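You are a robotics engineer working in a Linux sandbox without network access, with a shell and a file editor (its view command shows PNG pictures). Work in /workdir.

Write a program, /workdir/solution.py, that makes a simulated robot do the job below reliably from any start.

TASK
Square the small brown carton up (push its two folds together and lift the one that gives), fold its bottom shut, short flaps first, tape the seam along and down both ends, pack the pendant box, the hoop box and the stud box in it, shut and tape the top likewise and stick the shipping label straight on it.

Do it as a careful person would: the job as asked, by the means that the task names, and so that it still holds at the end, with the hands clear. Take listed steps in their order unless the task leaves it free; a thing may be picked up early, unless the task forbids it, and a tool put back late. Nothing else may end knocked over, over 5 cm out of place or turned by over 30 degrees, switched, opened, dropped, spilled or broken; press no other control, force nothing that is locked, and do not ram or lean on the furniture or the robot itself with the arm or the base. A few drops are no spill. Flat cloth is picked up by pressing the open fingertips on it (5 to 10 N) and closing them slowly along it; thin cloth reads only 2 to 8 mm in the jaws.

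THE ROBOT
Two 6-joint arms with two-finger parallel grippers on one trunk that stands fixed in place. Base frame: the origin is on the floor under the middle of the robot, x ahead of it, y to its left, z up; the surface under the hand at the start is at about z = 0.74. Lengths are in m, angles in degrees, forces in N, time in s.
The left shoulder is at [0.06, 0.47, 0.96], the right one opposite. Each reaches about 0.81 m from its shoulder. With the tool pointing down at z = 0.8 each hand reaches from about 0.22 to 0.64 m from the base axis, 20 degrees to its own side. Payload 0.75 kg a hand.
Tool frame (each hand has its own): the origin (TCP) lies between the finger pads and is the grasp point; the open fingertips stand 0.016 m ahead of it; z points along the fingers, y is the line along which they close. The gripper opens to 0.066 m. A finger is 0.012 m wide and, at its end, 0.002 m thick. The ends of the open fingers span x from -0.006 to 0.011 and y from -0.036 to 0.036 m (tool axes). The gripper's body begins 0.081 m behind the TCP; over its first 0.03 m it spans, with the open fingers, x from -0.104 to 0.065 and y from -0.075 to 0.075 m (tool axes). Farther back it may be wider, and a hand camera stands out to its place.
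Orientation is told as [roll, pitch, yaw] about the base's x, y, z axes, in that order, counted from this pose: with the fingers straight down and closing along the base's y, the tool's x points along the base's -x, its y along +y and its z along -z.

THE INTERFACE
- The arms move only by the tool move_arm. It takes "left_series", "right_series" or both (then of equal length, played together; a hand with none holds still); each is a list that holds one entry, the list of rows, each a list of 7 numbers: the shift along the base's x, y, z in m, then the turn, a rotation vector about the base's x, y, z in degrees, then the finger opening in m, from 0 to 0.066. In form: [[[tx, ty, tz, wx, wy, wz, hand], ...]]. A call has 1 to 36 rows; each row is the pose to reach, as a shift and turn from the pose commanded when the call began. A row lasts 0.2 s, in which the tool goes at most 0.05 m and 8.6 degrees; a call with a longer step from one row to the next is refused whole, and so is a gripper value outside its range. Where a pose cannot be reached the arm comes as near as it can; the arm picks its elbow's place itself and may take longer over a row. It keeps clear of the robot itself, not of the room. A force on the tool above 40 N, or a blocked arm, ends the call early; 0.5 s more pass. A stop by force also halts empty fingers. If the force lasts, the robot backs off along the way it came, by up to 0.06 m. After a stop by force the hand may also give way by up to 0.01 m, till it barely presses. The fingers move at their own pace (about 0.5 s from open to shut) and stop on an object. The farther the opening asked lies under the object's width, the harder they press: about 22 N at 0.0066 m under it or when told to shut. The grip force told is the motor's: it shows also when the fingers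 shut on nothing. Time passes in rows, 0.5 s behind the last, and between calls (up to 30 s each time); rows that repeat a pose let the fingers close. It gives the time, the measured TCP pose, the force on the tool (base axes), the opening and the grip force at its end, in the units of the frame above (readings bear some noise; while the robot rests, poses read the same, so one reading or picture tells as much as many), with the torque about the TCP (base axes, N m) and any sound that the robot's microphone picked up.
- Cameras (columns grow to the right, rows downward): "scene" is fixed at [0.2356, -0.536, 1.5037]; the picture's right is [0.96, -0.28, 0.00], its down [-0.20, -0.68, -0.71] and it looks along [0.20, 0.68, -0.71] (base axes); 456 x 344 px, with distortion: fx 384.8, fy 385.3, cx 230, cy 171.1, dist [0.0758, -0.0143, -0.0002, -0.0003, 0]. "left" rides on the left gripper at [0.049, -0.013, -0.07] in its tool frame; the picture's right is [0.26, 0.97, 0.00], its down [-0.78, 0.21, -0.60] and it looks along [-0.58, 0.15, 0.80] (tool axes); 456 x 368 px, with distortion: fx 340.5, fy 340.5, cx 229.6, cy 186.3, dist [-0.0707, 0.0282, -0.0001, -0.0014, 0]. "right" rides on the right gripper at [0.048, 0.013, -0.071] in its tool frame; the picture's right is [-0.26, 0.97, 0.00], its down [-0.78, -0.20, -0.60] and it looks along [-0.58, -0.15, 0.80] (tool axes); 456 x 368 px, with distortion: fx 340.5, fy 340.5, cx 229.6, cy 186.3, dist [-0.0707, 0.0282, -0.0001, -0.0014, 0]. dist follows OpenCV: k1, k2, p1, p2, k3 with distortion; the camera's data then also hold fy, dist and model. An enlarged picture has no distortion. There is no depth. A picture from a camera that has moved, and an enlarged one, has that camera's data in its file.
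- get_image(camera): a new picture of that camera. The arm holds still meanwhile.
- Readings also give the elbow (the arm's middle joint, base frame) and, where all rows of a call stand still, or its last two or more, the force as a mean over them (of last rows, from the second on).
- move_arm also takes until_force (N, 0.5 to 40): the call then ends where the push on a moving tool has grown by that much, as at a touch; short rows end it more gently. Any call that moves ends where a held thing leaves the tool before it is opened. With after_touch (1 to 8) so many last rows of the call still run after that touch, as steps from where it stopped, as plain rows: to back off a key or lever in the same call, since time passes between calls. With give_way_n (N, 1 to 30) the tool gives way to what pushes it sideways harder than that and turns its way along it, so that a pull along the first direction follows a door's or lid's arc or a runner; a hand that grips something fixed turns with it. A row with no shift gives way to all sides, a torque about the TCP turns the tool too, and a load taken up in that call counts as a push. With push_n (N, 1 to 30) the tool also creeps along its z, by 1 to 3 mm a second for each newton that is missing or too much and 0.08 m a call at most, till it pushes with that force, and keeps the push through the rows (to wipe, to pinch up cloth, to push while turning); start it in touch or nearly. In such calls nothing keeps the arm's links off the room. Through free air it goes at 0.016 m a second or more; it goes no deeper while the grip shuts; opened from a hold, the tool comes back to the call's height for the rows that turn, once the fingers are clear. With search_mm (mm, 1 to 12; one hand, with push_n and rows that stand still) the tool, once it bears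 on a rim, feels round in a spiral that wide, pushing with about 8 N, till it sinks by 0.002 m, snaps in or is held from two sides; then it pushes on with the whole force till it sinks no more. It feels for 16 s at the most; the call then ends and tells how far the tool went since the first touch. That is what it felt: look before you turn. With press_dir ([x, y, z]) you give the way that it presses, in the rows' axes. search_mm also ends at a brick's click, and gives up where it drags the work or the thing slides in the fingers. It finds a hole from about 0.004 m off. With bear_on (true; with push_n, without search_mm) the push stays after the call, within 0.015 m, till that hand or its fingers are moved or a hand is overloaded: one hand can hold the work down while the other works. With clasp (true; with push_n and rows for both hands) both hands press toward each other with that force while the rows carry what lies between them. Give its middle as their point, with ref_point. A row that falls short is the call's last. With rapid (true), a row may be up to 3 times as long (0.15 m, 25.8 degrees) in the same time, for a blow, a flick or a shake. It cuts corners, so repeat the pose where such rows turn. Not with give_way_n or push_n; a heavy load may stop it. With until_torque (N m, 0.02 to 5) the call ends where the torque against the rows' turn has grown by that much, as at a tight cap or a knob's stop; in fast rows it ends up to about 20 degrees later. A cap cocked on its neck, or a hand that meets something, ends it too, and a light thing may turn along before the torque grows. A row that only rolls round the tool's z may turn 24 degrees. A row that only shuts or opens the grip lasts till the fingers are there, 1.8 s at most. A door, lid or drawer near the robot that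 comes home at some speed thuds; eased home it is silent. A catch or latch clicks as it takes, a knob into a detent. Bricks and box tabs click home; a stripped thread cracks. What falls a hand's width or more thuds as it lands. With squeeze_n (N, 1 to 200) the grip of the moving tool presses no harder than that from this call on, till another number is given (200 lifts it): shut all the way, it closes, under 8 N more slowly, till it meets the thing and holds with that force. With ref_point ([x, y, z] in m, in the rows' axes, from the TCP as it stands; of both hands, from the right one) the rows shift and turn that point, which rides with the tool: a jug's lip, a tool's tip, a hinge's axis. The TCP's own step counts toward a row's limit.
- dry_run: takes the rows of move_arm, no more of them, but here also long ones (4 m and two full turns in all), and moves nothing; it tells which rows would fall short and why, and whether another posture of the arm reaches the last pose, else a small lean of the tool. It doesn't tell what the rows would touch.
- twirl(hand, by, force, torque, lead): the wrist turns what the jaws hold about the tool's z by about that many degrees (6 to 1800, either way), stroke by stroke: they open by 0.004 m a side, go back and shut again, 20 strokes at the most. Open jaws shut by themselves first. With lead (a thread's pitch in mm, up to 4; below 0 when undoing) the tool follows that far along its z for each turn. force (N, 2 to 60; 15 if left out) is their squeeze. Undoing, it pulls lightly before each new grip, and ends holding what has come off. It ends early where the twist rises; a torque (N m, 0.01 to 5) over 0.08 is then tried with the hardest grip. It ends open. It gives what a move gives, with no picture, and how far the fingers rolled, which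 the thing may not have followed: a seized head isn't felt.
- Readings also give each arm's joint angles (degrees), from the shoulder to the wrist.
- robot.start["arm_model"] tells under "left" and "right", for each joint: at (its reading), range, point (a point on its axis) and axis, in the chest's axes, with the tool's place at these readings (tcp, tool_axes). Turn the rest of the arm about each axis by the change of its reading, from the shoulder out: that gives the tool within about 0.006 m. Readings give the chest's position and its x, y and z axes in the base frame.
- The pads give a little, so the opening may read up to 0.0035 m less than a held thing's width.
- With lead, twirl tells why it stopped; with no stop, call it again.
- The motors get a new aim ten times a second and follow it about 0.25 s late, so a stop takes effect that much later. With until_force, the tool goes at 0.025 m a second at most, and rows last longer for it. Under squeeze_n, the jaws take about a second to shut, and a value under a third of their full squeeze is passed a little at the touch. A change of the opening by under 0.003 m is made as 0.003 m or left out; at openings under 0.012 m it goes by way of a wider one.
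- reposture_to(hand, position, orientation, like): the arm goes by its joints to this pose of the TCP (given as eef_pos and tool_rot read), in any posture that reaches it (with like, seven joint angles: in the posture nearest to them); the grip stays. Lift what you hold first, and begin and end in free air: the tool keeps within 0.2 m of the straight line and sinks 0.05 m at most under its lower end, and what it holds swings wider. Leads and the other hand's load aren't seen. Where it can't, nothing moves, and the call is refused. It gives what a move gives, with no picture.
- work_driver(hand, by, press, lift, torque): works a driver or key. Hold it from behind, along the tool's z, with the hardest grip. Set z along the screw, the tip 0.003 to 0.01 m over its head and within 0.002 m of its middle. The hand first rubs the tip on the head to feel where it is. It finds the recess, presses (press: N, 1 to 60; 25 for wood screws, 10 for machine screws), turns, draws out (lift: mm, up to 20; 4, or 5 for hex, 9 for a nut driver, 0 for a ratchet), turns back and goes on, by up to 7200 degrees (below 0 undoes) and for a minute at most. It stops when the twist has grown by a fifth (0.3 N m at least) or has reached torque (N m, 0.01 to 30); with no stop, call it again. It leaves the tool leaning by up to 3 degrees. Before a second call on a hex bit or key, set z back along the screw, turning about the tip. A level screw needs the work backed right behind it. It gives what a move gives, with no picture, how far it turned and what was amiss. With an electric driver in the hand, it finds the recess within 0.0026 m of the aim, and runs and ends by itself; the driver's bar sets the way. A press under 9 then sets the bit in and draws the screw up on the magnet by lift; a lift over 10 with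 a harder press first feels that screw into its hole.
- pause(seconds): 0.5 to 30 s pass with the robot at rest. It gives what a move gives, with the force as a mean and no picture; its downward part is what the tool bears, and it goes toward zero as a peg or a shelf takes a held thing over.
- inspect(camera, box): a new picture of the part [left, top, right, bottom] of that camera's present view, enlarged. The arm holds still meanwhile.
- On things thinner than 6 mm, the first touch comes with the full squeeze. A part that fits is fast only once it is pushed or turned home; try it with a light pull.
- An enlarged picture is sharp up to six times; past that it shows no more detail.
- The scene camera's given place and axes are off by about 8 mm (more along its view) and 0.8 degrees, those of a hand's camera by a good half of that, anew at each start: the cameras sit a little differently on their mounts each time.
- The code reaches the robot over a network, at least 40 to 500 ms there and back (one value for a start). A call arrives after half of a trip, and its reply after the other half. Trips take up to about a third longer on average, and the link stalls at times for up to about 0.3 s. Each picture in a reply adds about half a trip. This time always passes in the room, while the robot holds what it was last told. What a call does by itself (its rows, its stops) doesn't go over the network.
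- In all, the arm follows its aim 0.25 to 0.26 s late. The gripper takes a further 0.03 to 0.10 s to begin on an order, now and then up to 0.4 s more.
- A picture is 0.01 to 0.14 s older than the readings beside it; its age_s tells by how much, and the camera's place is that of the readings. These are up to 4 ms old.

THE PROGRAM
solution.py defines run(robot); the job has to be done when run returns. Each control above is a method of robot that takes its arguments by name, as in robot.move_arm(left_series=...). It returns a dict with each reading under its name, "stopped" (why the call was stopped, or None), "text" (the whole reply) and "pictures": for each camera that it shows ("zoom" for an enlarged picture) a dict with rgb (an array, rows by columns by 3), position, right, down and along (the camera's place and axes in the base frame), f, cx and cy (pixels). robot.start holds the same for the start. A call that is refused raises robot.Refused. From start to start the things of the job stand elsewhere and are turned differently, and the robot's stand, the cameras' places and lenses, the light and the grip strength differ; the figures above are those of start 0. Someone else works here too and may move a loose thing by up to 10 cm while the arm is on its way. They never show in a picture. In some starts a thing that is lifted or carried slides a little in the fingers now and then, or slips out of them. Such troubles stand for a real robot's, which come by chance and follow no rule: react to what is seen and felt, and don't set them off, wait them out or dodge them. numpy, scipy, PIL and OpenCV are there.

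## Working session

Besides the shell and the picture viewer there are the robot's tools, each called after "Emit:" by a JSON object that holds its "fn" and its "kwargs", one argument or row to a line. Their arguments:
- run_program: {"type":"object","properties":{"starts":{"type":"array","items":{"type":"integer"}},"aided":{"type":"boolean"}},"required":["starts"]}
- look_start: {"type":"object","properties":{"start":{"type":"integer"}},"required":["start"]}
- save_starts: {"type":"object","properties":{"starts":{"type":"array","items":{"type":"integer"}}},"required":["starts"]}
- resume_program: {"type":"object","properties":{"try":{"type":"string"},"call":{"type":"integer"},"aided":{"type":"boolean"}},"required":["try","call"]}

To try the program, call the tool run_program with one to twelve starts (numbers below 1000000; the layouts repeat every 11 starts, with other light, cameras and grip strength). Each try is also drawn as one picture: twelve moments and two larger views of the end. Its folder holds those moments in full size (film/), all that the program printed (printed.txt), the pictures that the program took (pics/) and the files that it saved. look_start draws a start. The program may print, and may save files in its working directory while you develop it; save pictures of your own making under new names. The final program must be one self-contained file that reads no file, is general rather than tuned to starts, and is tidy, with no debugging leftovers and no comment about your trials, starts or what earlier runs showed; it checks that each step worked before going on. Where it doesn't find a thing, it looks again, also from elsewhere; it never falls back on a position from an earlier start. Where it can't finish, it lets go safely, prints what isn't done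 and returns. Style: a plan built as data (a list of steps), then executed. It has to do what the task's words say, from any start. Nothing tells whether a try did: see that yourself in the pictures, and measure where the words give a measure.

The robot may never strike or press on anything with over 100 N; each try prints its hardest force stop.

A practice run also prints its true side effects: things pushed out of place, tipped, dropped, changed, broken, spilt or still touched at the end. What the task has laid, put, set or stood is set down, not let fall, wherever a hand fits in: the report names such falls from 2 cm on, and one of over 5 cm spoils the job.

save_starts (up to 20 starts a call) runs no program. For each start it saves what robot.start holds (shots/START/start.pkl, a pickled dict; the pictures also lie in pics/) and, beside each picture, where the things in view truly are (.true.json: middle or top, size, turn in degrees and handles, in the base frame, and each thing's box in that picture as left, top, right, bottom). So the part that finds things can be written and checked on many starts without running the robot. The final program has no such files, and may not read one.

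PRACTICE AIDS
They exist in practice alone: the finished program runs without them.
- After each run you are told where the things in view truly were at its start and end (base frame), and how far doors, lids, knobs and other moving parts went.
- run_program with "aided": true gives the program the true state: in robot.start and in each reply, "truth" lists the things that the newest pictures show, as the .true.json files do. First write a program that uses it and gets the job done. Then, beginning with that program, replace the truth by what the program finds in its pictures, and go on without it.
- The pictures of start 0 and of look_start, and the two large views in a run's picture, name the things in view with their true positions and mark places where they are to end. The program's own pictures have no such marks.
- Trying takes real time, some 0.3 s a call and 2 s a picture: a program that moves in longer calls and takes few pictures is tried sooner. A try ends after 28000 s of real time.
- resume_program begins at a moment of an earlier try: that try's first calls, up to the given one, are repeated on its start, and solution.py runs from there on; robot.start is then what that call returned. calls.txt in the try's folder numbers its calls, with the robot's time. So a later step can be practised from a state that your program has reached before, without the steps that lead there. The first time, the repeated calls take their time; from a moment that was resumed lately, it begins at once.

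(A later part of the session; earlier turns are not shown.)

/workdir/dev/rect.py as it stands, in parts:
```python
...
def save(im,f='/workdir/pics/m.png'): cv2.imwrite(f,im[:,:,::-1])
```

Emit:
{"fn": "run_program", "kwargs": {
  "starts": [1065,1066,1067,1068,1069,1070]
}}

```text
start 1065: the program ran to its end; ended at 1612 s after 881 calls; force stops 0; side effects: none; picture: runs/155_start1065/film.png
truly, at the start (base frame, m): pendant box middle [0.392, 0.043, 0.757], turned -158.0 degrees; small brown carton inside top [0.349, 0.346, 0.819], turned -92.0 degrees; hoop box middle [0.362, -0.093, 0.757], turned 152.0 degrees; stud box middle [0.539, -0.011, 0.757], turned 48.0 degrees; shipping label middle [0.658, 0.084, 0.815], turned -90.0 degrees; small brown carton left wall middle [0.389, 0.37, 0.748], turned to 2.0 degrees (shut 90.0, open 0.0); small brown carton left top flap middle [0.469, 0.368, 0.748], turned to 0.0 degrees (shut 90.0, open 0.0); small brown carton left bottom flap middle [0.31, 0.372, 0.748], turned to 0.0 degrees (shut 90.0, open 0.0); small brown carton front top flap middle [0.473, 0.342, 0.742], turned to -0.0 degrees (shut 90.0, open 0.0); small brown carton front bottom flap middle [0.305, 0.347, 0.742], turned to -0.0 degrees (shut 90.0, open 0.0); small brown carton back wall middle [0.385, 0.195, 0.751], turned to 178.0 degrees (shut 90.0, open 0.0); small brown carton back top flap middle [0.469, 0.193, 0.751], turned to 0.0 degrees (shut 90.0, open 0.0); small brown carton back bottom flap middle [0.301, 0.197, 0.751], turned to 0.0 degrees (shut 90.0, open 0.0); small brown carton right wall middle [0.384, 0.169, 0.744], turned to 2.0 degrees (shut 90.0, open 0.0); small brown carton right bottom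 flap middle [0.304, 0.172, 0.744], turned to -0.0 degrees (shut 90.0, open 0.0); red tape gun middle [0.454, 0.604, 0.769], turned 10.0 degrees
truly, at the end (base frame, m): shipping label middle [0.289, -0.065, 0.835], turned 179.0 degrees; red tape gun middle [0.466, 0.597, 0.769], turned 4.0 degrees
truly, parts that move: small brown carton left wall turns from 90 (shut) to 0 (open) degrees: 2 at the start, 2 to 135 on the way, 89.6 at the end; small brown carton left top flap turns from 90 (shut) to 0 (open) degrees: 0 at the start, 0 to 94.8 on the way, 89.9 at the end; small brown carton left bottom flap turns from 90 (shut) to 0 (open) degrees: 0 at the start, 0 to 95.6 on the way, 89.7 at the end; small brown carton front top flap turns from 90 (shut) to 0 (open) degrees: -0 at the start, -0.7 to 90.3 on the way, 90.1 at the end; small brown carton front bottom flap turns from 90 (shut) to 0 (open) degrees: -0 at the start, -0 to 90.3 on the way, 90 at the end; small brown carton back wall turns from 90 (shut) to 0 (open) degrees: 178 at the start, 45 to 178 on the way, 90.4 at the end; small brown carton back top flap turns from 90 (shut) to 0 (open) degrees: 0 at the start, -0.3 to 90.3 on the way, 90.2 at the end; small brown carton back bottom flap turns from 90 (shut) to 0 (open) degrees: 0 at the start, 0 to 90.3 on the way, 90 at the end

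start 1066: the program ran to its end; ended at 1366 s after 942 calls; force stops 0; side effects: none; picture: runs/155_start1066/film.png
truly, at the start (base frame, m): pendant box middle [0.347, 0.066, 0.757], turned 19.0 degrees; small brown carton inside top [0.286, 0.181, 0.819], turned 8.0 degrees; hoop box middle [0.242, -0.111, 0.757], turned -96.0 degrees; stud box middle [0.395, -0.042, 0.757], turned -25.0 degrees; shipping label middle [0.57, -0.018, 0.815], turned -106.0 degrees; small brown carton back top flap middle [0.416, 0.324, 0.751], turned to 0.0 degrees (shut 90.0, open 0.0); small brown carton back wall middle [0.428, 0.241, 0.751], turned to 178.0 degrees (shut 90.0, open 0.0); red tape gun middle [0.354, 0.504, 0.769], turned 10.0 degrees; small brown carton front bottom flap middle [0.292, 0.137, 0.742], turned to -0.0 degrees (shut 90.0, open 0.0); small brown carton left bottom flap middle [0.266, 0.137, 0.748], turned to 0.0 degrees (shut 90.0, open 0.0); leaflet middle [0.687, 0.31, 0.873], turned -95.0 degrees; small brown carton back bottom flap middle [0.44, 0.158, 0.751], turned to 0.0 degrees (shut 90.0, open 0.0); small brown carton front top flap middle [0.268, 0.303, 0.742], turned to -0.0 degrees (shut 90.0, open 0.0); small brown carton left top flap middle [0.244, 0.295, 0.748], turned to 0.0 degrees (shut 90.0, open 0.0); label feeder middle [0.607, -0.029, 0.777], turned -106.0 degrees; small brown carton left wall middle [0.255, 0.216, 0.748], turned to 2.0 degrees (shut 90.0, open 0.0)
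truly, at the end (base frame, m): small brown carton middle [0.453, -0.148, 0.787], turned -90.0 degrees; shipping label middle [0.34, -0.15, 0.835], turned 179.0 degrees; red tape gun middle [0.359, 0.508, 0.769], turned 17.0 degrees; hook bar middle [0.447, -0.52, 0.748], turned -90.0 degrees
truly, parts that move: small brown carton back top flap turns from 90 (shut) to 0 (open) degrees: 0 at the start, -0.5 to 90.3 on the way, 90.2 at the end; small brown carton back wall turns from 90 (shut) to 0 (open) degrees: 178 at the start, 45 to 178 on the way, 90.4 at the end; small brown carton front bottom flap turns from 90 (shut) to 0 (open) degrees: -0 at the start, -0 to 90.3 on the way, 90 at the end; small brown carton left bottom flap turns from 90 (shut) to 0 (open) degrees: 0 at the start, 0 to 94.1 on the way, 89.7 at the end; small brown carton back bottom flap turns from 90 (shut) to 0 (open) degrees: 0 at the start, 0 to 90.3 on the way, 90 at the end; small brown carton front top flap turns from 90 (shut) to 0 (open) degrees: -0 at the start, -1.6 to 90.3 on the way, 90.1 at the end; small brown carton left top flap turns from 90 (shut) to 0 (open) degrees: 0 at the start, 0 to 94.2 on the way, 89.9 at the end; small brown carton left wall turns from 90 (shut) to 0 (open) degrees: 2 at the start, 2 to 135 on the way, 89.6 at the end

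start 1067: the program ran to its end; ended at 1169 s after 832 calls; force stops 0; side effects: none; picture: runs/155_start1067/film.png
truly, at the start (base frame, m): pendant box middle [0.341, -0.163, 0.757], turned 95.0 degrees; small brown carton inside top [0.482, 0.287, 0.818], turned -123.0 degrees; hoop box middle [0.337, -0.034, 0.757], turned -151.0 degrees; stud box middle [0.439, -0.15, 0.757], turned 72.0 degrees; shipping label middle [0.536, -0.062, 0.815], turned -85.0 degrees; small brown carton left bottom flap middle [0.462, 0.33, 0.748], turned to 0.0 degrees (shut 90.0, open 0.0); small brown carton front bottom flap middle [0.445, 0.311, 0.742], turned to 0.0 degrees (shut 90.0, open 0.0); small brown carton left wall middle [0.529, 0.287, 0.748], turned to 2.0 degrees (shut 90.0, open 0.0); small brown carton back bottom flap middle [0.364, 0.185, 0.751], turned to 0.0 degrees (shut 90.0, open 0.0); small brown carton left top flap middle [0.596, 0.244, 0.748], turned to 0.0 degrees (shut 90.0, open 0.0); small brown carton back wall middle [0.434, 0.14, 0.751], turned to 178.0 degrees (shut 90.0, open 0.0); small brown carton front top flap middle [0.586, 0.221, 0.742], turned to 0.0 degrees (shut 90.0, open 0.0); red tape gun middle [0.454, 0.504, 0.769], turned 10.0 degrees; small brown carton right bottom flap middle [0.354, 0.162, 0.744], turned to -0.0 degrees (shut 90.0, open 0.0); small brown carton right wall middle [0.421, 0.119, 0.744], turned to 2.0 degrees (shut 90.0, open 0.0); small brown carton back top flap middle [0.505, 0.095, 0.751], turned to 0.0 degrees (shut 90.0, open 0.0)
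truly, at the end (base frame, m): shipping label middle [0.349, 0.133, 0.835], turned -11.0 degrees; red tape gun middle [0.455, 0.509, 0.769], turned 15.0 degrees; small brown carton left wall middle [0.404, 0.227, 0.787], turned to 89.7 degrees (shut 90.0, open 0.0); small brown carton left top flap middle [0.397, 0.189, 0.829], turned to 90.0 degrees (shut 90.0, open 0.0); small brown carton back top flap middle [0.348, 0.133, 0.833], turned to 90.3 degrees (shut 90.0, open 0.0); small brown carton back wall middle [0.31, 0.14, 0.787], turned to 90.3 degrees (shut 90.0, open 0.0); small brown carton front top flap middle [0.424, 0.12, 0.833], turned to 90.2 degrees (shut 90.0, open 0.0)
truly, parts that move: small brown carton left bottom flap turns from 90 (shut) to 0 (open) degrees: 0 at the start, 0 to 94.4 on the way, 89.7 at the end; small brown carton front bottom flap turns from 90 (shut) to 0 (open) degrees: 0 at the start, -0.5 to 90.3 on the way, 90 at the end; small brown carton left wall turns from 90 (shut) to 0 (open) degrees: 2 at the start, 2 to 135 on the way, 89.7 at the end; small brown carton back bottom flap turns from 90 (shut) to 0 (open) degrees: 0 at the start, -0.1 to 90.3 on the way, 90 at the end; small brown carton left top flap turns from 90 (shut) to 0 (open) degrees: 0 at the start, 0 to 95.6 on the way, 90 at the end; small brown carton back wall turns from 90 (shut) to 0 (open) degrees: 178 at the start, 45 to 178 on the way, 90.3 at the end; small brown carton front top flap turns from 90 (shut) to 0 (open) degrees: 0 at the start, -0.4 to 90.3 on the way, 90.2 at the end; small brown carton right bottom flap turns from 90 (shut) to 0 (open) degrees: -0 at the start, -0 to 94.2 on the way, 89.7 at the end

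start 1068: the program ran to its end; ended at 1291 s after 881 calls; force stops 0; side effects: none; picture: runs/155_start1068/film.png
truly, at the start (base frame, m): pendant box middle [0.272, -0.022, 0.757], turned 99.0 degrees; small brown carton inside top [0.376, 0.25, 0.818], turned -82.0 degrees; hoop box middle [0.381, -0.129, 0.757], turned -95.0 degrees; stud box middle [0.269, -0.157, 0.757], turned 151.0 degrees; shipping label middle [0.536, -0.104, 0.815], turned -77.0 degrees; small brown carton back bottom flap middle [0.354, 0.095, 0.751], turned to 0.0 degrees (shut 90.0, open 0.0); small brown carton front bottom flap middle [0.332, 0.243, 0.742], turned to 0.0 degrees (shut 90.0, open 0.0); small brown carton back wall middle [0.437, 0.107, 0.751], turned to 178.0 degrees (shut 90.0, open 0.0); small brown carton left bottom flap middle [0.332, 0.269, 0.748], turned to 0.0 degrees (shut 90.0, open 0.0); small brown carton left wall middle [0.412, 0.28, 0.748], turned to 2.0 degrees (shut 90.0, open 0.0); small brown carton right bottom flap middle [0.362, 0.071, 0.744], turned to -0.0 degrees (shut 90.0, open 0.0); small brown carton right wall middle [0.441, 0.082, 0.744], turned to 2.0 degrees (shut 90.0, open 0.0); small brown carton back top flap middle [0.52, 0.12, 0.751], turned to 0.0 degrees (shut 90.0, open 0.0); small brown carton left top flap middle [0.491, 0.292, 0.748], turned to 0.0 degrees (shut 90.0, open 0.0); small brown carton front top flap middle [0.498, 0.268, 0.742], turned to 0.0 degrees (shut 90.0, open 0.0); label feeder middle [0.573, -0.095, 0.777], turned -77.0 degrees
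truly, at the end (base frame, m): small brown carton middle [0.471, 0.103, 0.787], turned -100.0 degrees; shipping label middle [0.358, 0.121, 0.835], turned -10.0 degrees; red tape gun middle [0.413, 0.503, 0.769], turned 18.0 degrees; small brown carton left wall middle [0.414, 0.217, 0.787], turned to 89.7 degrees (shut 90.0, open 0.0); small brown carton left top flap middle [0.407, 0.179, 0.829], turned to 89.9 degrees (shut 90.0, open 0.0); small brown carton back top flap middle [0.357, 0.123, 0.833], turned to 90.2 degrees (shut 90.0, open 0.0); small brown carton back wall middle [0.319, 0.13, 0.787], turned to 90.3 degrees (shut 90.0, open 0.0); hook bar middle [0.497, -0.52, 0.748], turned -90.0 degrees; small brown carton front top flap middle [0.433, 0.11, 0.833], turned to 90.2 degrees (shut 90.0, open 0.0)
truly, parts that move: small brown carton back bottom flap turns from 90 (shut) to 0 (open) degrees: 0 at the start, -1.3 to 90.3 on the way, 90 at the end; small brown carton front bottom flap turns from 90 (shut) to 0 (open) degrees: 0 at the start, -0.1 to 90.3 on the way, 90 at the end; small brown carton back wall turns from 90 (shut) to 0 (open) degrees: 178 at the start, 45 to 178 on the way, 90.3 at the end; small brown carton left bottom flap turns from 90 (shut) to 0 (open) degrees: 0 at the start, 0 to 95.2 on the way, 89.7 at the end; small brown carton left wall turns from 90 (shut) to 0 (open) degrees: 2 at the start, 2 to 135 on the way, 89.7 at the end; small brown carton right bottom flap turns from 90 (shut) to 0 (open) degrees: -0 at the start, -0 to 94.9 on the way, 89.7 at the end; small brown carton right wall turns from 90 (shut) to 0 (open) degrees: 2 at the start, 2 to 135 on the way, 89.7 at the end; small brown carton back top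 flap turns from 90 (shut) to 0 (open) degrees: 0 at the start, -2.4 to 90.3 on the way, 90.2 at the end

start 1069: the program ran to its end; ended at 1330 s after 896 calls; force stops 0; side effects: none; picture: runs/155_start1069/film.png
truly, at the start (base frame, m): small brown carton middle [0.449, 0.245, 0.742], turned -64.0 degrees; pendant box middle [0.477, -0.168, 0.757], turned 6.0 degrees; small brown carton inside top [0.413, 0.228, 0.819], turned -64.0 degrees; hoop box middle [0.354, 0.016, 0.757], turned -90.0 degrees; stud box middle [0.539, -0.058, 0.757], turned -76.0 degrees; small brown carton left bottom flap middle [0.366, 0.233, 0.748], turned to 0.0 degrees (shut 90.0, open 0.0); small brown carton front bottom flap middle [0.373, 0.209, 0.742], turned to -0.0 degrees (shut 90.0, open 0.0); small brown carton back bottom flap middle [0.438, 0.074, 0.751], turned to 0.0 degrees (shut 90.0, open 0.0); small brown carton left wall middle [0.438, 0.268, 0.748], turned to 2.0 degrees (shut 90.0, open 0.0); small brown carton back wall middle [0.514, 0.11, 0.751], turned to 178.0 degrees (shut 90.0, open 0.0); hook bar middle [0.597, -0.52, 0.748], turned -90.0 degrees; small brown carton left top flap middle [0.51, 0.303, 0.748], turned to 0.0 degrees (shut 90.0, open 0.0); small brown carton front top flap middle [0.524, 0.282, 0.742], turned to -0.0 degrees (shut 90.0, open 0.0); small brown carton back top flap middle [0.589, 0.147, 0.751], turned to 0.0 degrees (shut 90.0, open 0.0); rack foot middle [0.705, -0.52, 0.859], turned -90.0 degrees
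truly, at the end (base frame, m): small brown carton middle [0.497, 0.1, 0.787], turned -102.0 degrees; shipping label middle [0.384, 0.122, 0.835], turned -12.0 degrees; red tape gun middle [0.501, 0.509, 0.769], turned 17.0 degrees; small brown carton left wall middle [0.442, 0.215, 0.787], turned to 89.6 degrees (shut 90.0, open 0.0); small brown carton back top flap middle [0.384, 0.123, 0.833], turned to 90.3 degrees (shut 90.0, open 0.0); small brown carton back wall middle [0.346, 0.131, 0.787], turned to 90.4 degrees (shut 90.0, open 0.0)
truly, parts that move: small brown carton left bottom flap turns from 90 (shut) to 0 (open) degrees: 0 at the start, 0 to 95.7 on the way, 89.7 at the end; small brown carton front bottom flap turns from 90 (shut) to 0 (open) degrees: -0 at the start, -0.7 to 90.3 on the way, 90 at the end; small brown carton back bottom flap turns from 90 (shut) to 0 (open) degrees: 0 at the start, -0.6 to 90.3 on the way, 90 at the end; small brown carton left wall turns from 90 (shut) to 0 (open) degrees: 2 at the start, 2 to 135 on the way, 89.6 at the end; small brown carton back wall turns from 90 (shut) to 0 (open) degrees: 178 at the start, 45 to 178 on the way, 90.4 at the end; small brown carton left top flap turns from 90 (shut) to 0 (open) degrees: 0 at the start, 0 to 94.7 on the way, 90 at the end; small brown carton front top flap turns from 90 (shut) to 0 (open) degrees: -0 at the start, -0.9 to 90.3 on the way, 90.2 at the end; small brown carton back top flap turns from 90 (shut) to 0 (open) degrees: 0 at the start, -0.6 to 90.3 on the way, 90.3 at the end

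start 1070: the program ran to its end; ended at 1410 s after 955 calls; force stops 0; side effects: none; picture: runs/155_start1070/film.png
truly, at the start (base frame, m): pendant box middle [0.304, -0.074, 0.757], turned 21.0 degrees; small brown carton inside top [0.486, 0.291, 0.819], turned -127.0 degrees; hoop box middle [0.433, -0.074, 0.757], turned -76.0 degrees; stud box middle [0.525, -0.069, 0.757], turned 97.0 degrees; shipping label middle [0.609, -0.041, 0.815], turned -96.0 degrees; small brown carton back bottom flap middle [0.36, 0.198, 0.751], turned to 0.0 degrees (shut 90.0, open 0.0); small brown carton back wall middle [0.427, 0.147, 0.751], turned to 178.0 degrees (shut 90.0, open 0.0); small brown carton right wall middle [0.412, 0.127, 0.744], turned to 2.0 degrees (shut 90.0, open 0.0); small brown carton right top flap middle [0.476, 0.079, 0.744], turned to -0.0 degrees (shut 90.0, open 0.0); small brown carton front bottom flap middle [0.45, 0.317, 0.742], turned to -0.0 degrees (shut 90.0, open 0.0); small brown carton left bottom flap middle [0.469, 0.335, 0.748], turned to 0.0 degrees (shut 90.0, open 0.0); small brown carton back top flap middle [0.494, 0.097, 0.751], turned to 0.0 degrees (shut 90.0, open 0.0); small brown carton left wall middle [0.532, 0.287, 0.748], turned to 2.0 degrees (shut 90.0, open 0.0); small brown carton front top flap middle [0.584, 0.217, 0.742], turned to -0.0 degrees (shut 90.0, open 0.0); small brown carton left top flap middle [0.596, 0.239, 0.748], turned to 0.0 degrees (shut 90.0, open 0.0); label feeder middle [0.647, -0.046, 0.777], turned -96.0 degrees
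truly, at the end (base frame, m): small brown carton middle [0.467, 0.117, 0.787], turned -91.0 degrees; shipping label middle [0.348, 0.117, 0.835], turned -1.0 degrees; red tape gun middle [0.46, 0.509, 0.769], turned 16.0 degrees; small brown carton left wall middle [0.393, 0.221, 0.787], turned to 89.5 degrees (shut 90.0, open 0.0); small brown carton left top flap middle [0.392, 0.182, 0.829], turned to 89.8 degrees (shut 90.0, open 0.0); small brown carton back top flap middle [0.352, 0.119, 0.833], turned to 90.1 degrees (shut 90.0, open 0.0); small brown carton back wall middle [0.314, 0.12, 0.787], turned to 90.5 degrees (shut 90.0, open 0.0); small brown carton front top flap middle [0.429, 0.118, 0.833], turned to 90.1 degrees (shut 90.0, open 0.0)
truly, parts that move: small brown carton back bottom flap turns from 90 (shut) to 0 (open) degrees: 0 at the start, 0 to 90.3 on the way, 90 at the end; small brown carton back wall turns from 90 (shut) to 0 (open) degrees: 178 at the start, 45 to 178 on the way, 90.5 at the end; small brown carton right wall turns from 90 (shut) to 0 (open) degrees: 2 at the start, 2 to 135 on the way, 89.5 at the end; small brown carton right top flap turns from 90 (shut) to 0 (open) degrees: -0 at the start, -0 to 95.8 on the way, 89.8 at the end; small brown carton front bottom flap turns from 90 (shut) to 0 (open) degrees: -0 at the start, -1.4 to 90.3 on the way, 90 at the end; small brown carton left bottom flap turns from 90 (shut) to 0 (open) degrees: 0 at the start, 0 to 97 on the way, 89.7 at the end; small brown carton back top flap turns from 90 (shut) to 0 (open) degrees: 0 at the start, -0.9 to 90.3 on the way, 90.1 at the end; small brown carton left wall turns from 90 (shut) to 0 (open) degrees: 2 at the start, 2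 to 135 on the way, 89.5 at the end
pack: stopped in row 2 (right hand): the held thing left the tool; the commanded pose is now the measured one
pack: the stud box does not get down into the carton
```

```bash
cd /workdir && python3 dev/judge.py '155_*' && cat runs/155_start1070/printed.txt && ls runs/155_start1070/pics | wc -l
```

```text
pack: stopped in row 2 (right hand): the held thing left the tool; the commanded pose is now the measured one
pack: the stud box does not get down into the carton
326
```

View /workdir/pics/m.png

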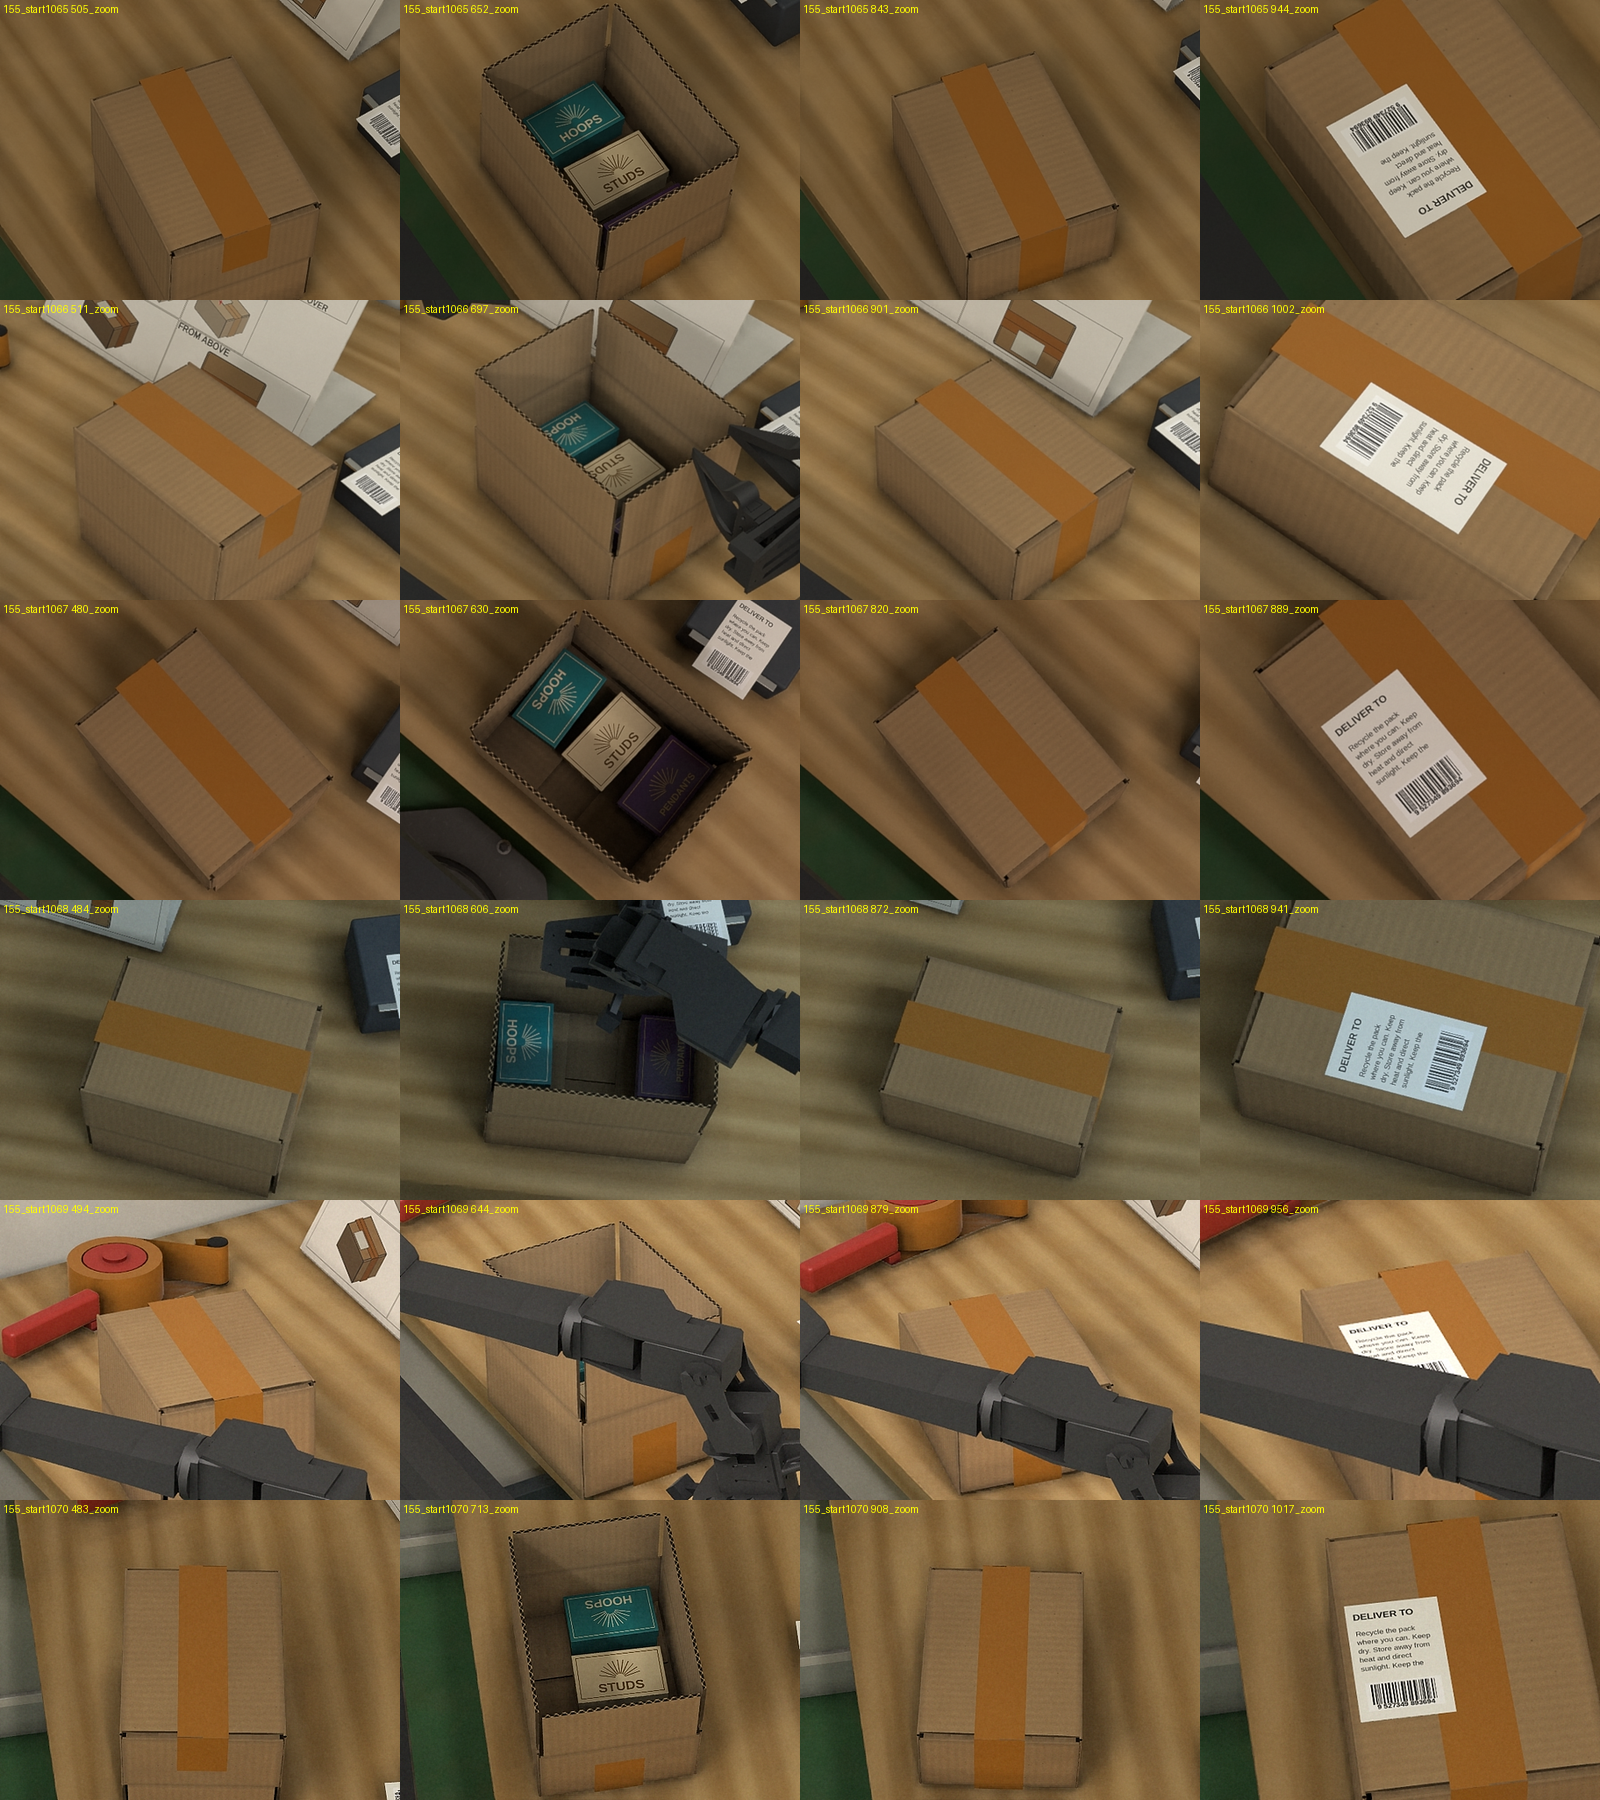

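```bash
cd /workdir && cat src/j_pack.py; for s in 1068 1069 1070; do ls runs/155_start$s/pics/*.png | xargs -n1 basename | sort -n | awk -F_ '$1>560 && $1<760' | sed 's/.png//' | tr '\n' ' '; echo; echo; done; cat dev/mont.py
```

```text
# ---------------------------------------------------------------- packing

FLOOR = 2 * CARD        # of the carton, over the table
PACK_LEAN = 22          # the hand leans so, since its body would else land on the far flap


class Packing(Boxes, Folding):
    def in_carton(self, u, z, bank=0.0, opening=None):
        """The pose inside the carton, with the hand banked so that its body keeps to the middle."""
        n = self.carton.axes[:, 1]
        return at_height(self.on_carton(u, 0.028, 0), z), turn(-bank * n) @ tilt(heading(n), PACK_LEAN), opening

    def push_box(self, side):
        """Pushes the box beside the fingers against an end wall, by opening them."""
        bot, right, low = self.bot, self.right, LID + FLOOR + 0.003
        bot.fly(right, self.in_carton(0.018 * side, low + 0.034, 3 * side), step=0.008)
        bot.fly(right, self.in_carton(-0.02 * side, low + 0.034, -5 * side, 0.008), step=0.01)
        bot.settle({right: right.p})
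        bot.go(right, self.in_carton(-0.022 * side, low, -5 * side), step=0.006)
        bot.go(right, self.in_carton(0, low, 0, OPEN), step=0.002)
        bot.track(right, [self.in_carton(0.01 * side, low, side)] * 2, 0.005, step=0.003)
        bot.go(right, self.in_carton(0, low, 0, 0.05), step=0.005)

    def pack(self, name, side):
        """Sets a box into the carton: at its right end (1), its left end (-1) or between them (0)."""
        bot, right, box, high = self.bot, self.right, self.boxes[name], self.carton.level + FLAP + 0.062

        def inside(z):
            return self.in_carton(0.026 * side, z, 6 * side)

        def route(hand, way):
            axes, grip = tilt(box.values[2] + way, PACK_LEAN), at_height(box.centre, LID) + 0.008 * toward(box.values[2] + way)
            beside, facing, _ = self.in_carton(0.2, LID + 0.02)
            return [(grip + 0.095 * UP + 0.07 * axes[:, 0], axes, OPEN), (grip, axes), (at_height(grip, LID + 0.06), axes),
                    (at_height(beside, LID + 0.06), facing), (at_height(beside, high),), inside(high), inside(LID + FLOOR)]

        if name not in bot.blocks:
            return
        self.park(self.left)
        self.find(self.carton)
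        poses = self.take_box(box, route, [(right, 0), (right, 180)], [*self.boxes, 'carton'])
        low = right.pos[2] + FLOOR + 0.002
        bot.fly(right, poses[2])
        right.taken = poses[:3], right.q
        bot.fly(right, *poses[3:6])
        for z in (high - 0.045, high - 0.075):
            bot.fly(right, inside(z), step=0.012)
        bot.track(right, [inside(low + up) for up in (0.06, 0.042, 0.015, 0)], 0.006, step=0.008)
        if not self.holds_box(right) or right.pos[2] > low + 0.012:
            raise Failed(f'the {name} does not get down into the carton')
        bot.grip(right, OPEN if side else 0.062)
        right.taken = None
        del bot.blocks[name]
        if side:
            self.push_box(side)
        bot.fly(right, self.in_carton(0, low + 0.04), step=0.008)
        bot.fly(right, self.in_carton(0, high), step=0.02)
570_zoom 576_zoom 577_right 606_zoom 613_right 635_zoom 643_zoom 644_left 645_right 658_zoom 659_left 660_right 674_zoom 675_left 676_right 691_zoom 692_left 693_right 704_zoom 705_right 713_zoom 714_right 720_zoom 721_right 739_zoom 747_zoom 748_left 749_right 

578_zoom 585_zoom 586_right 616_zoom 622_zoom 623_right 644_zoom 648_left 654_right 663_zoom 664_left 665_right 677_zoom 678_left 679_right 692_zoom 693_left 694_right 708_zoom 709_left 710_right 722_zoom 723_right 731_zoom 732_right 738_zoom 739_right 758_zoom 

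569_zoom 576_right 590_zoom 594_right 624_zoom 629_zoom 630_right 664_zoom 665_left 666_right 679_zoom 680_left 681_right 685_zoom 686_right 690_zoom 691_right 713_zoom 721_zoom 722_left 723_right 735_zoom 736_left 737_right 751_zoom 752_left 753_right 

import sys,glob
from PIL import Image, ImageDraw
def mont(fs,cols=3,out='/workdir/pics/m.png',scale=1.0):
    ims=[Image.open(f).convert('RGB') for f in fs]
    W=int(max(i.width for i in ims)*scale);H=int(max(i.height for i in ims)*scale)
    cols=min(cols,len(ims))
    im=Image.new('RGB',(W*cols,H*((len(ims)+cols-1)//cols)))
    for k,(f,i) in enumerate(zip(fs,ims)):
        i=i.resize((int(i.width*scale),int(i.height*scale)),Image.LANCZOS)
        ImageDraw.Draw(i).text((3,3),f.split('/')[-1][:-4],fill=(255,255,0))
        im.paste(i,((k%cols)*W,(k//cols)*H))
    im.save(out)
if __name__=='__main__':
    mont(sys.argv[3:],int(sys.argv[1]),scale=float(sys.argv[2]))
```

```bash
cd /workdir && A=runs/155_start1068/pics; B=runs/155_start1069/pics; C=runs/155_start1070/pics; python3 dev/mont.py 4 0.8 $A/635_zoom.png $A/643_zoom.png $B/648_left.png $B/654_right.png $C/624_zoom.png $C/629_zoom.png $C/630_right.png $C/664_zoom.png $C/666_right.png $C/679_zoom.png $C/681_right.png $C/685_zoom.png $C/686_right.png $C/691_right.png $C/722_left.png $C/723_right.png; sed -n 625,715p runs/155_start1070/calls.txt | cut -c1-150
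```

```text
625 931.2 s inspect
626 931.4 s get_image
627 931.5 s get_image
628 934.5 s reposture_to
629 936.3 s reposture_to
630 938.1 s reposture_to
631 938.2 s inspect
632 938.4 s get_image
633 942.1 s reposture_to
634 944.2 s reposture_to
635 945.9 s reposture_to
636 946.0 s inspect
637 946.2 s get_image
638 947.5 s reposture_to
639 949.0 s move_arm
640 949.9 s move_arm
641 951.0 s move_arm
642 951.9 s move_arm
643 953.3 s move_arm
644 954.9 s move_arm
645 955.9 s move_arm
646 961.3 s move_arm
647 962.8 s move_arm
648 964.0 s move_arm
649 966.0 s move_arm
650 967.3 s move_arm
651 968.7 s move_arm
652 969.7 s move_arm
653 970.8 s move_arm
654 972.6 s move_arm
655 974.8 s move_arm
656 976.7 s reposture_to
657 978.6 s reposture_to
658 978.8 s inspect
659 982.8 s reposture_to
660 984.6 s reposture_to
661 986.4 s reposture_to
662 987.8 s move_arm
663 989.5 s reposture_to
664 991.4 s reposture_to
665 993.2 s reposture_to
666 993.3 s inspect
667 993.5 s get_image
668 993.7 s get_image
669 995.6 s reposture_to
670 996.4 s reposture_to
671 997.6 s move_arm
672 998.6 s move_arm
673 999.9 s move_arm
674 1001.4 s move_arm
675 1004.1 s move_arm
676 1005.0 s move_arm
677 1006.4 s move_arm
678 1007.6 s move_arm
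679 1009.1 s move_arm
680 1009.2 s inspect
681 1009.4 s get_image
682 1009.6 s get_image
683 1012.1 s move_arm
684 1014.5 s reposture_to
685 1016.6 s reposture_to
686 1018.7 s reposture_to
687 1020.8 s reposture_to
688 1022.2 s reposture_to
689 1023.5 s move_arm
690 1025.8 s reposture_to
691 1027.8 s reposture_to
692 1029.8 s reposture_to
693 1031.8 s reposture_to
694 1033.1 s reposture_to
695 1033.2 s inspect
696 1033.4 s get_image
697 1033.5 s get_image
698 1035.6 s reposture_to
699 1036.5 s reposture_to
700 1038.1 s move_arm
701 1043.3 s move_arm
702 1044.2 s move_arm
703 1045.0 s move_arm
704 1045.8 s move_arm
705 1048.3 s move_arm
706 1049.1 s move_arm
707 1049.9 s move_arm
708 1050.9 s move_arm
709 1052.7 s move_arm
710 1053.8 s move_arm
711 1053.9 s inspect
712 1054.0 s get_image
713 1054.3 s get_image
714 1056.2 s move_arm
715 1058.0 s reposture_to
```

View /workdir/pics/m.png

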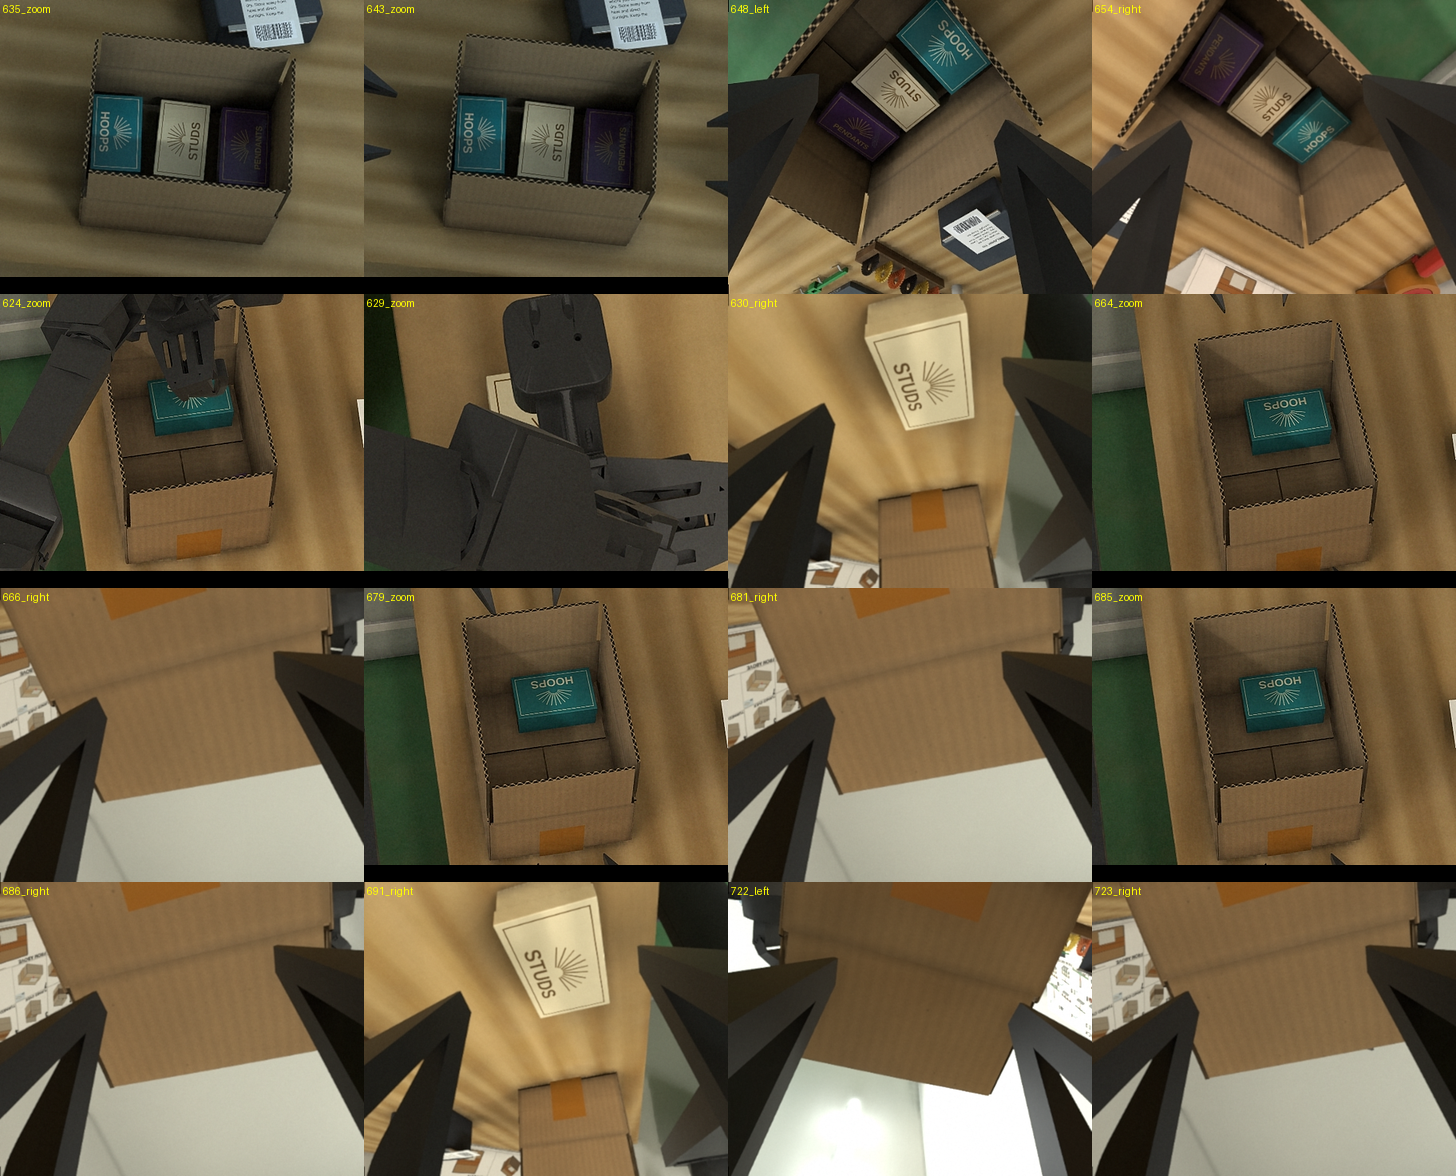

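```bash
cd /workdir && C=runs/155_start1070/pics; ls $C/*.png | xargs -n1 basename | sort -n | awk -F_ '$1>480 && $1<640' | sed 's/.png//' | tr '\n' ' '; python3 dev/mont.py 4 0.8 $(ls $C/*.png | sort -t/ -k4 -n | awk -F/ '{split($4,a,"_"); if (a[1]>530 && a[1]<625) print}') $C/713_zoom.png $C/735_zoom.png $C/751_zoom.png
```

```text
483_zoom 484_zoom 485_left 493_zoom 506_zoom 507_left 508_right 513_zoom 514_left 515_right 527_zoom 528_left 529_right 533_zoom 534_right 538_right 540_right 569_zoom 576_right 590_zoom 594_right 624_zoom 629_zoom 630_right 
```

View /workdir/pics/m.png

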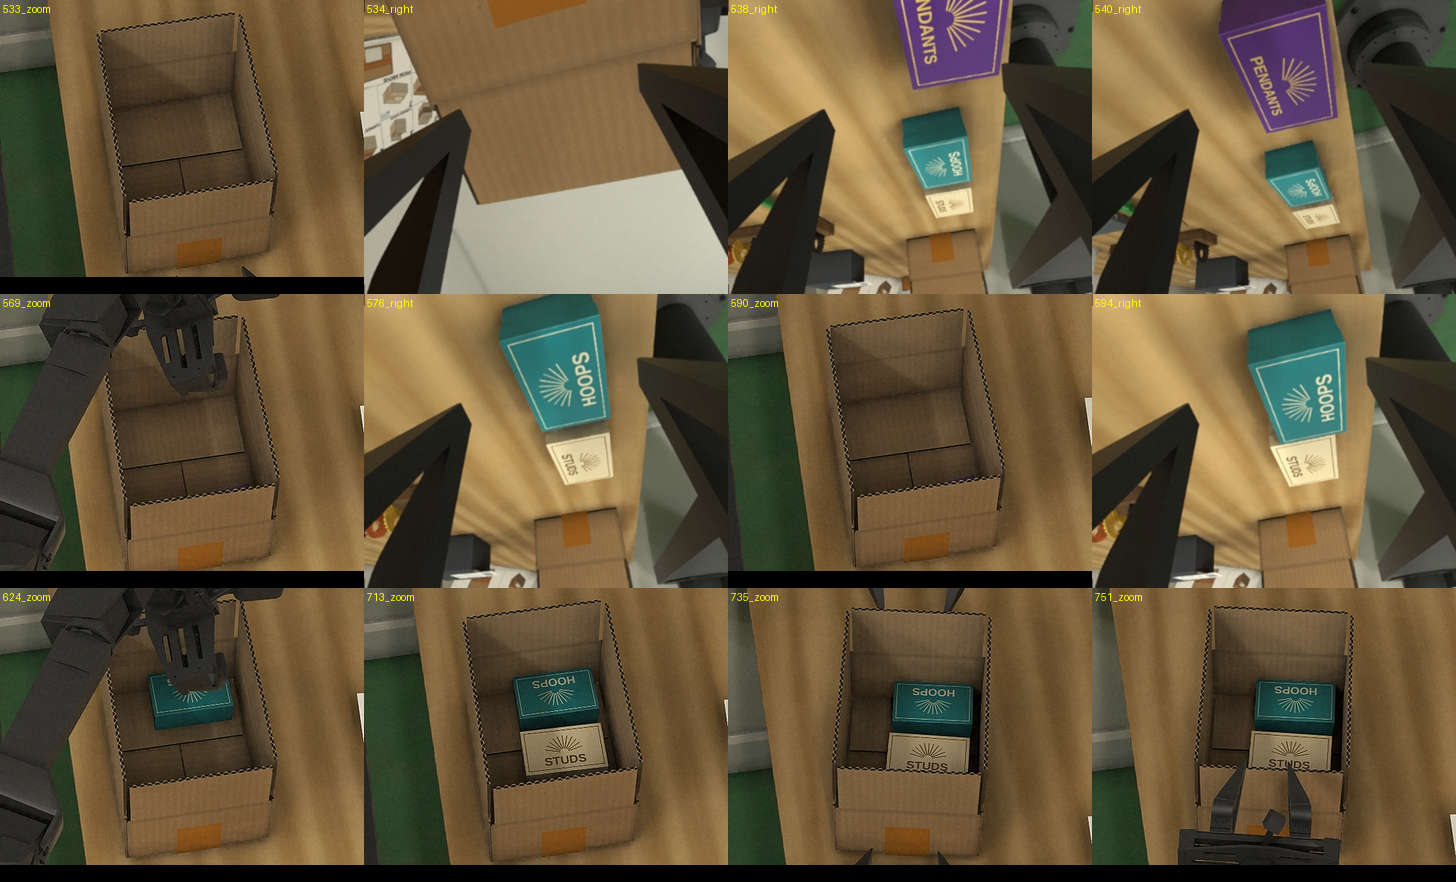

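```bash
cd /workdir && python3 - <<'E'
from PIL import Image
a=Image.open('runs/155_start1070/pics/590_zoom.png').convert('RGB'); print(a.size)
w,h=a.size
a.crop((int(w*.45),int(h*.55),int(w*.8),int(h*.8))).resize((800,430),Image.LANCZOS).save('pics/c.png')
E
```

```text
(456, 347)
```

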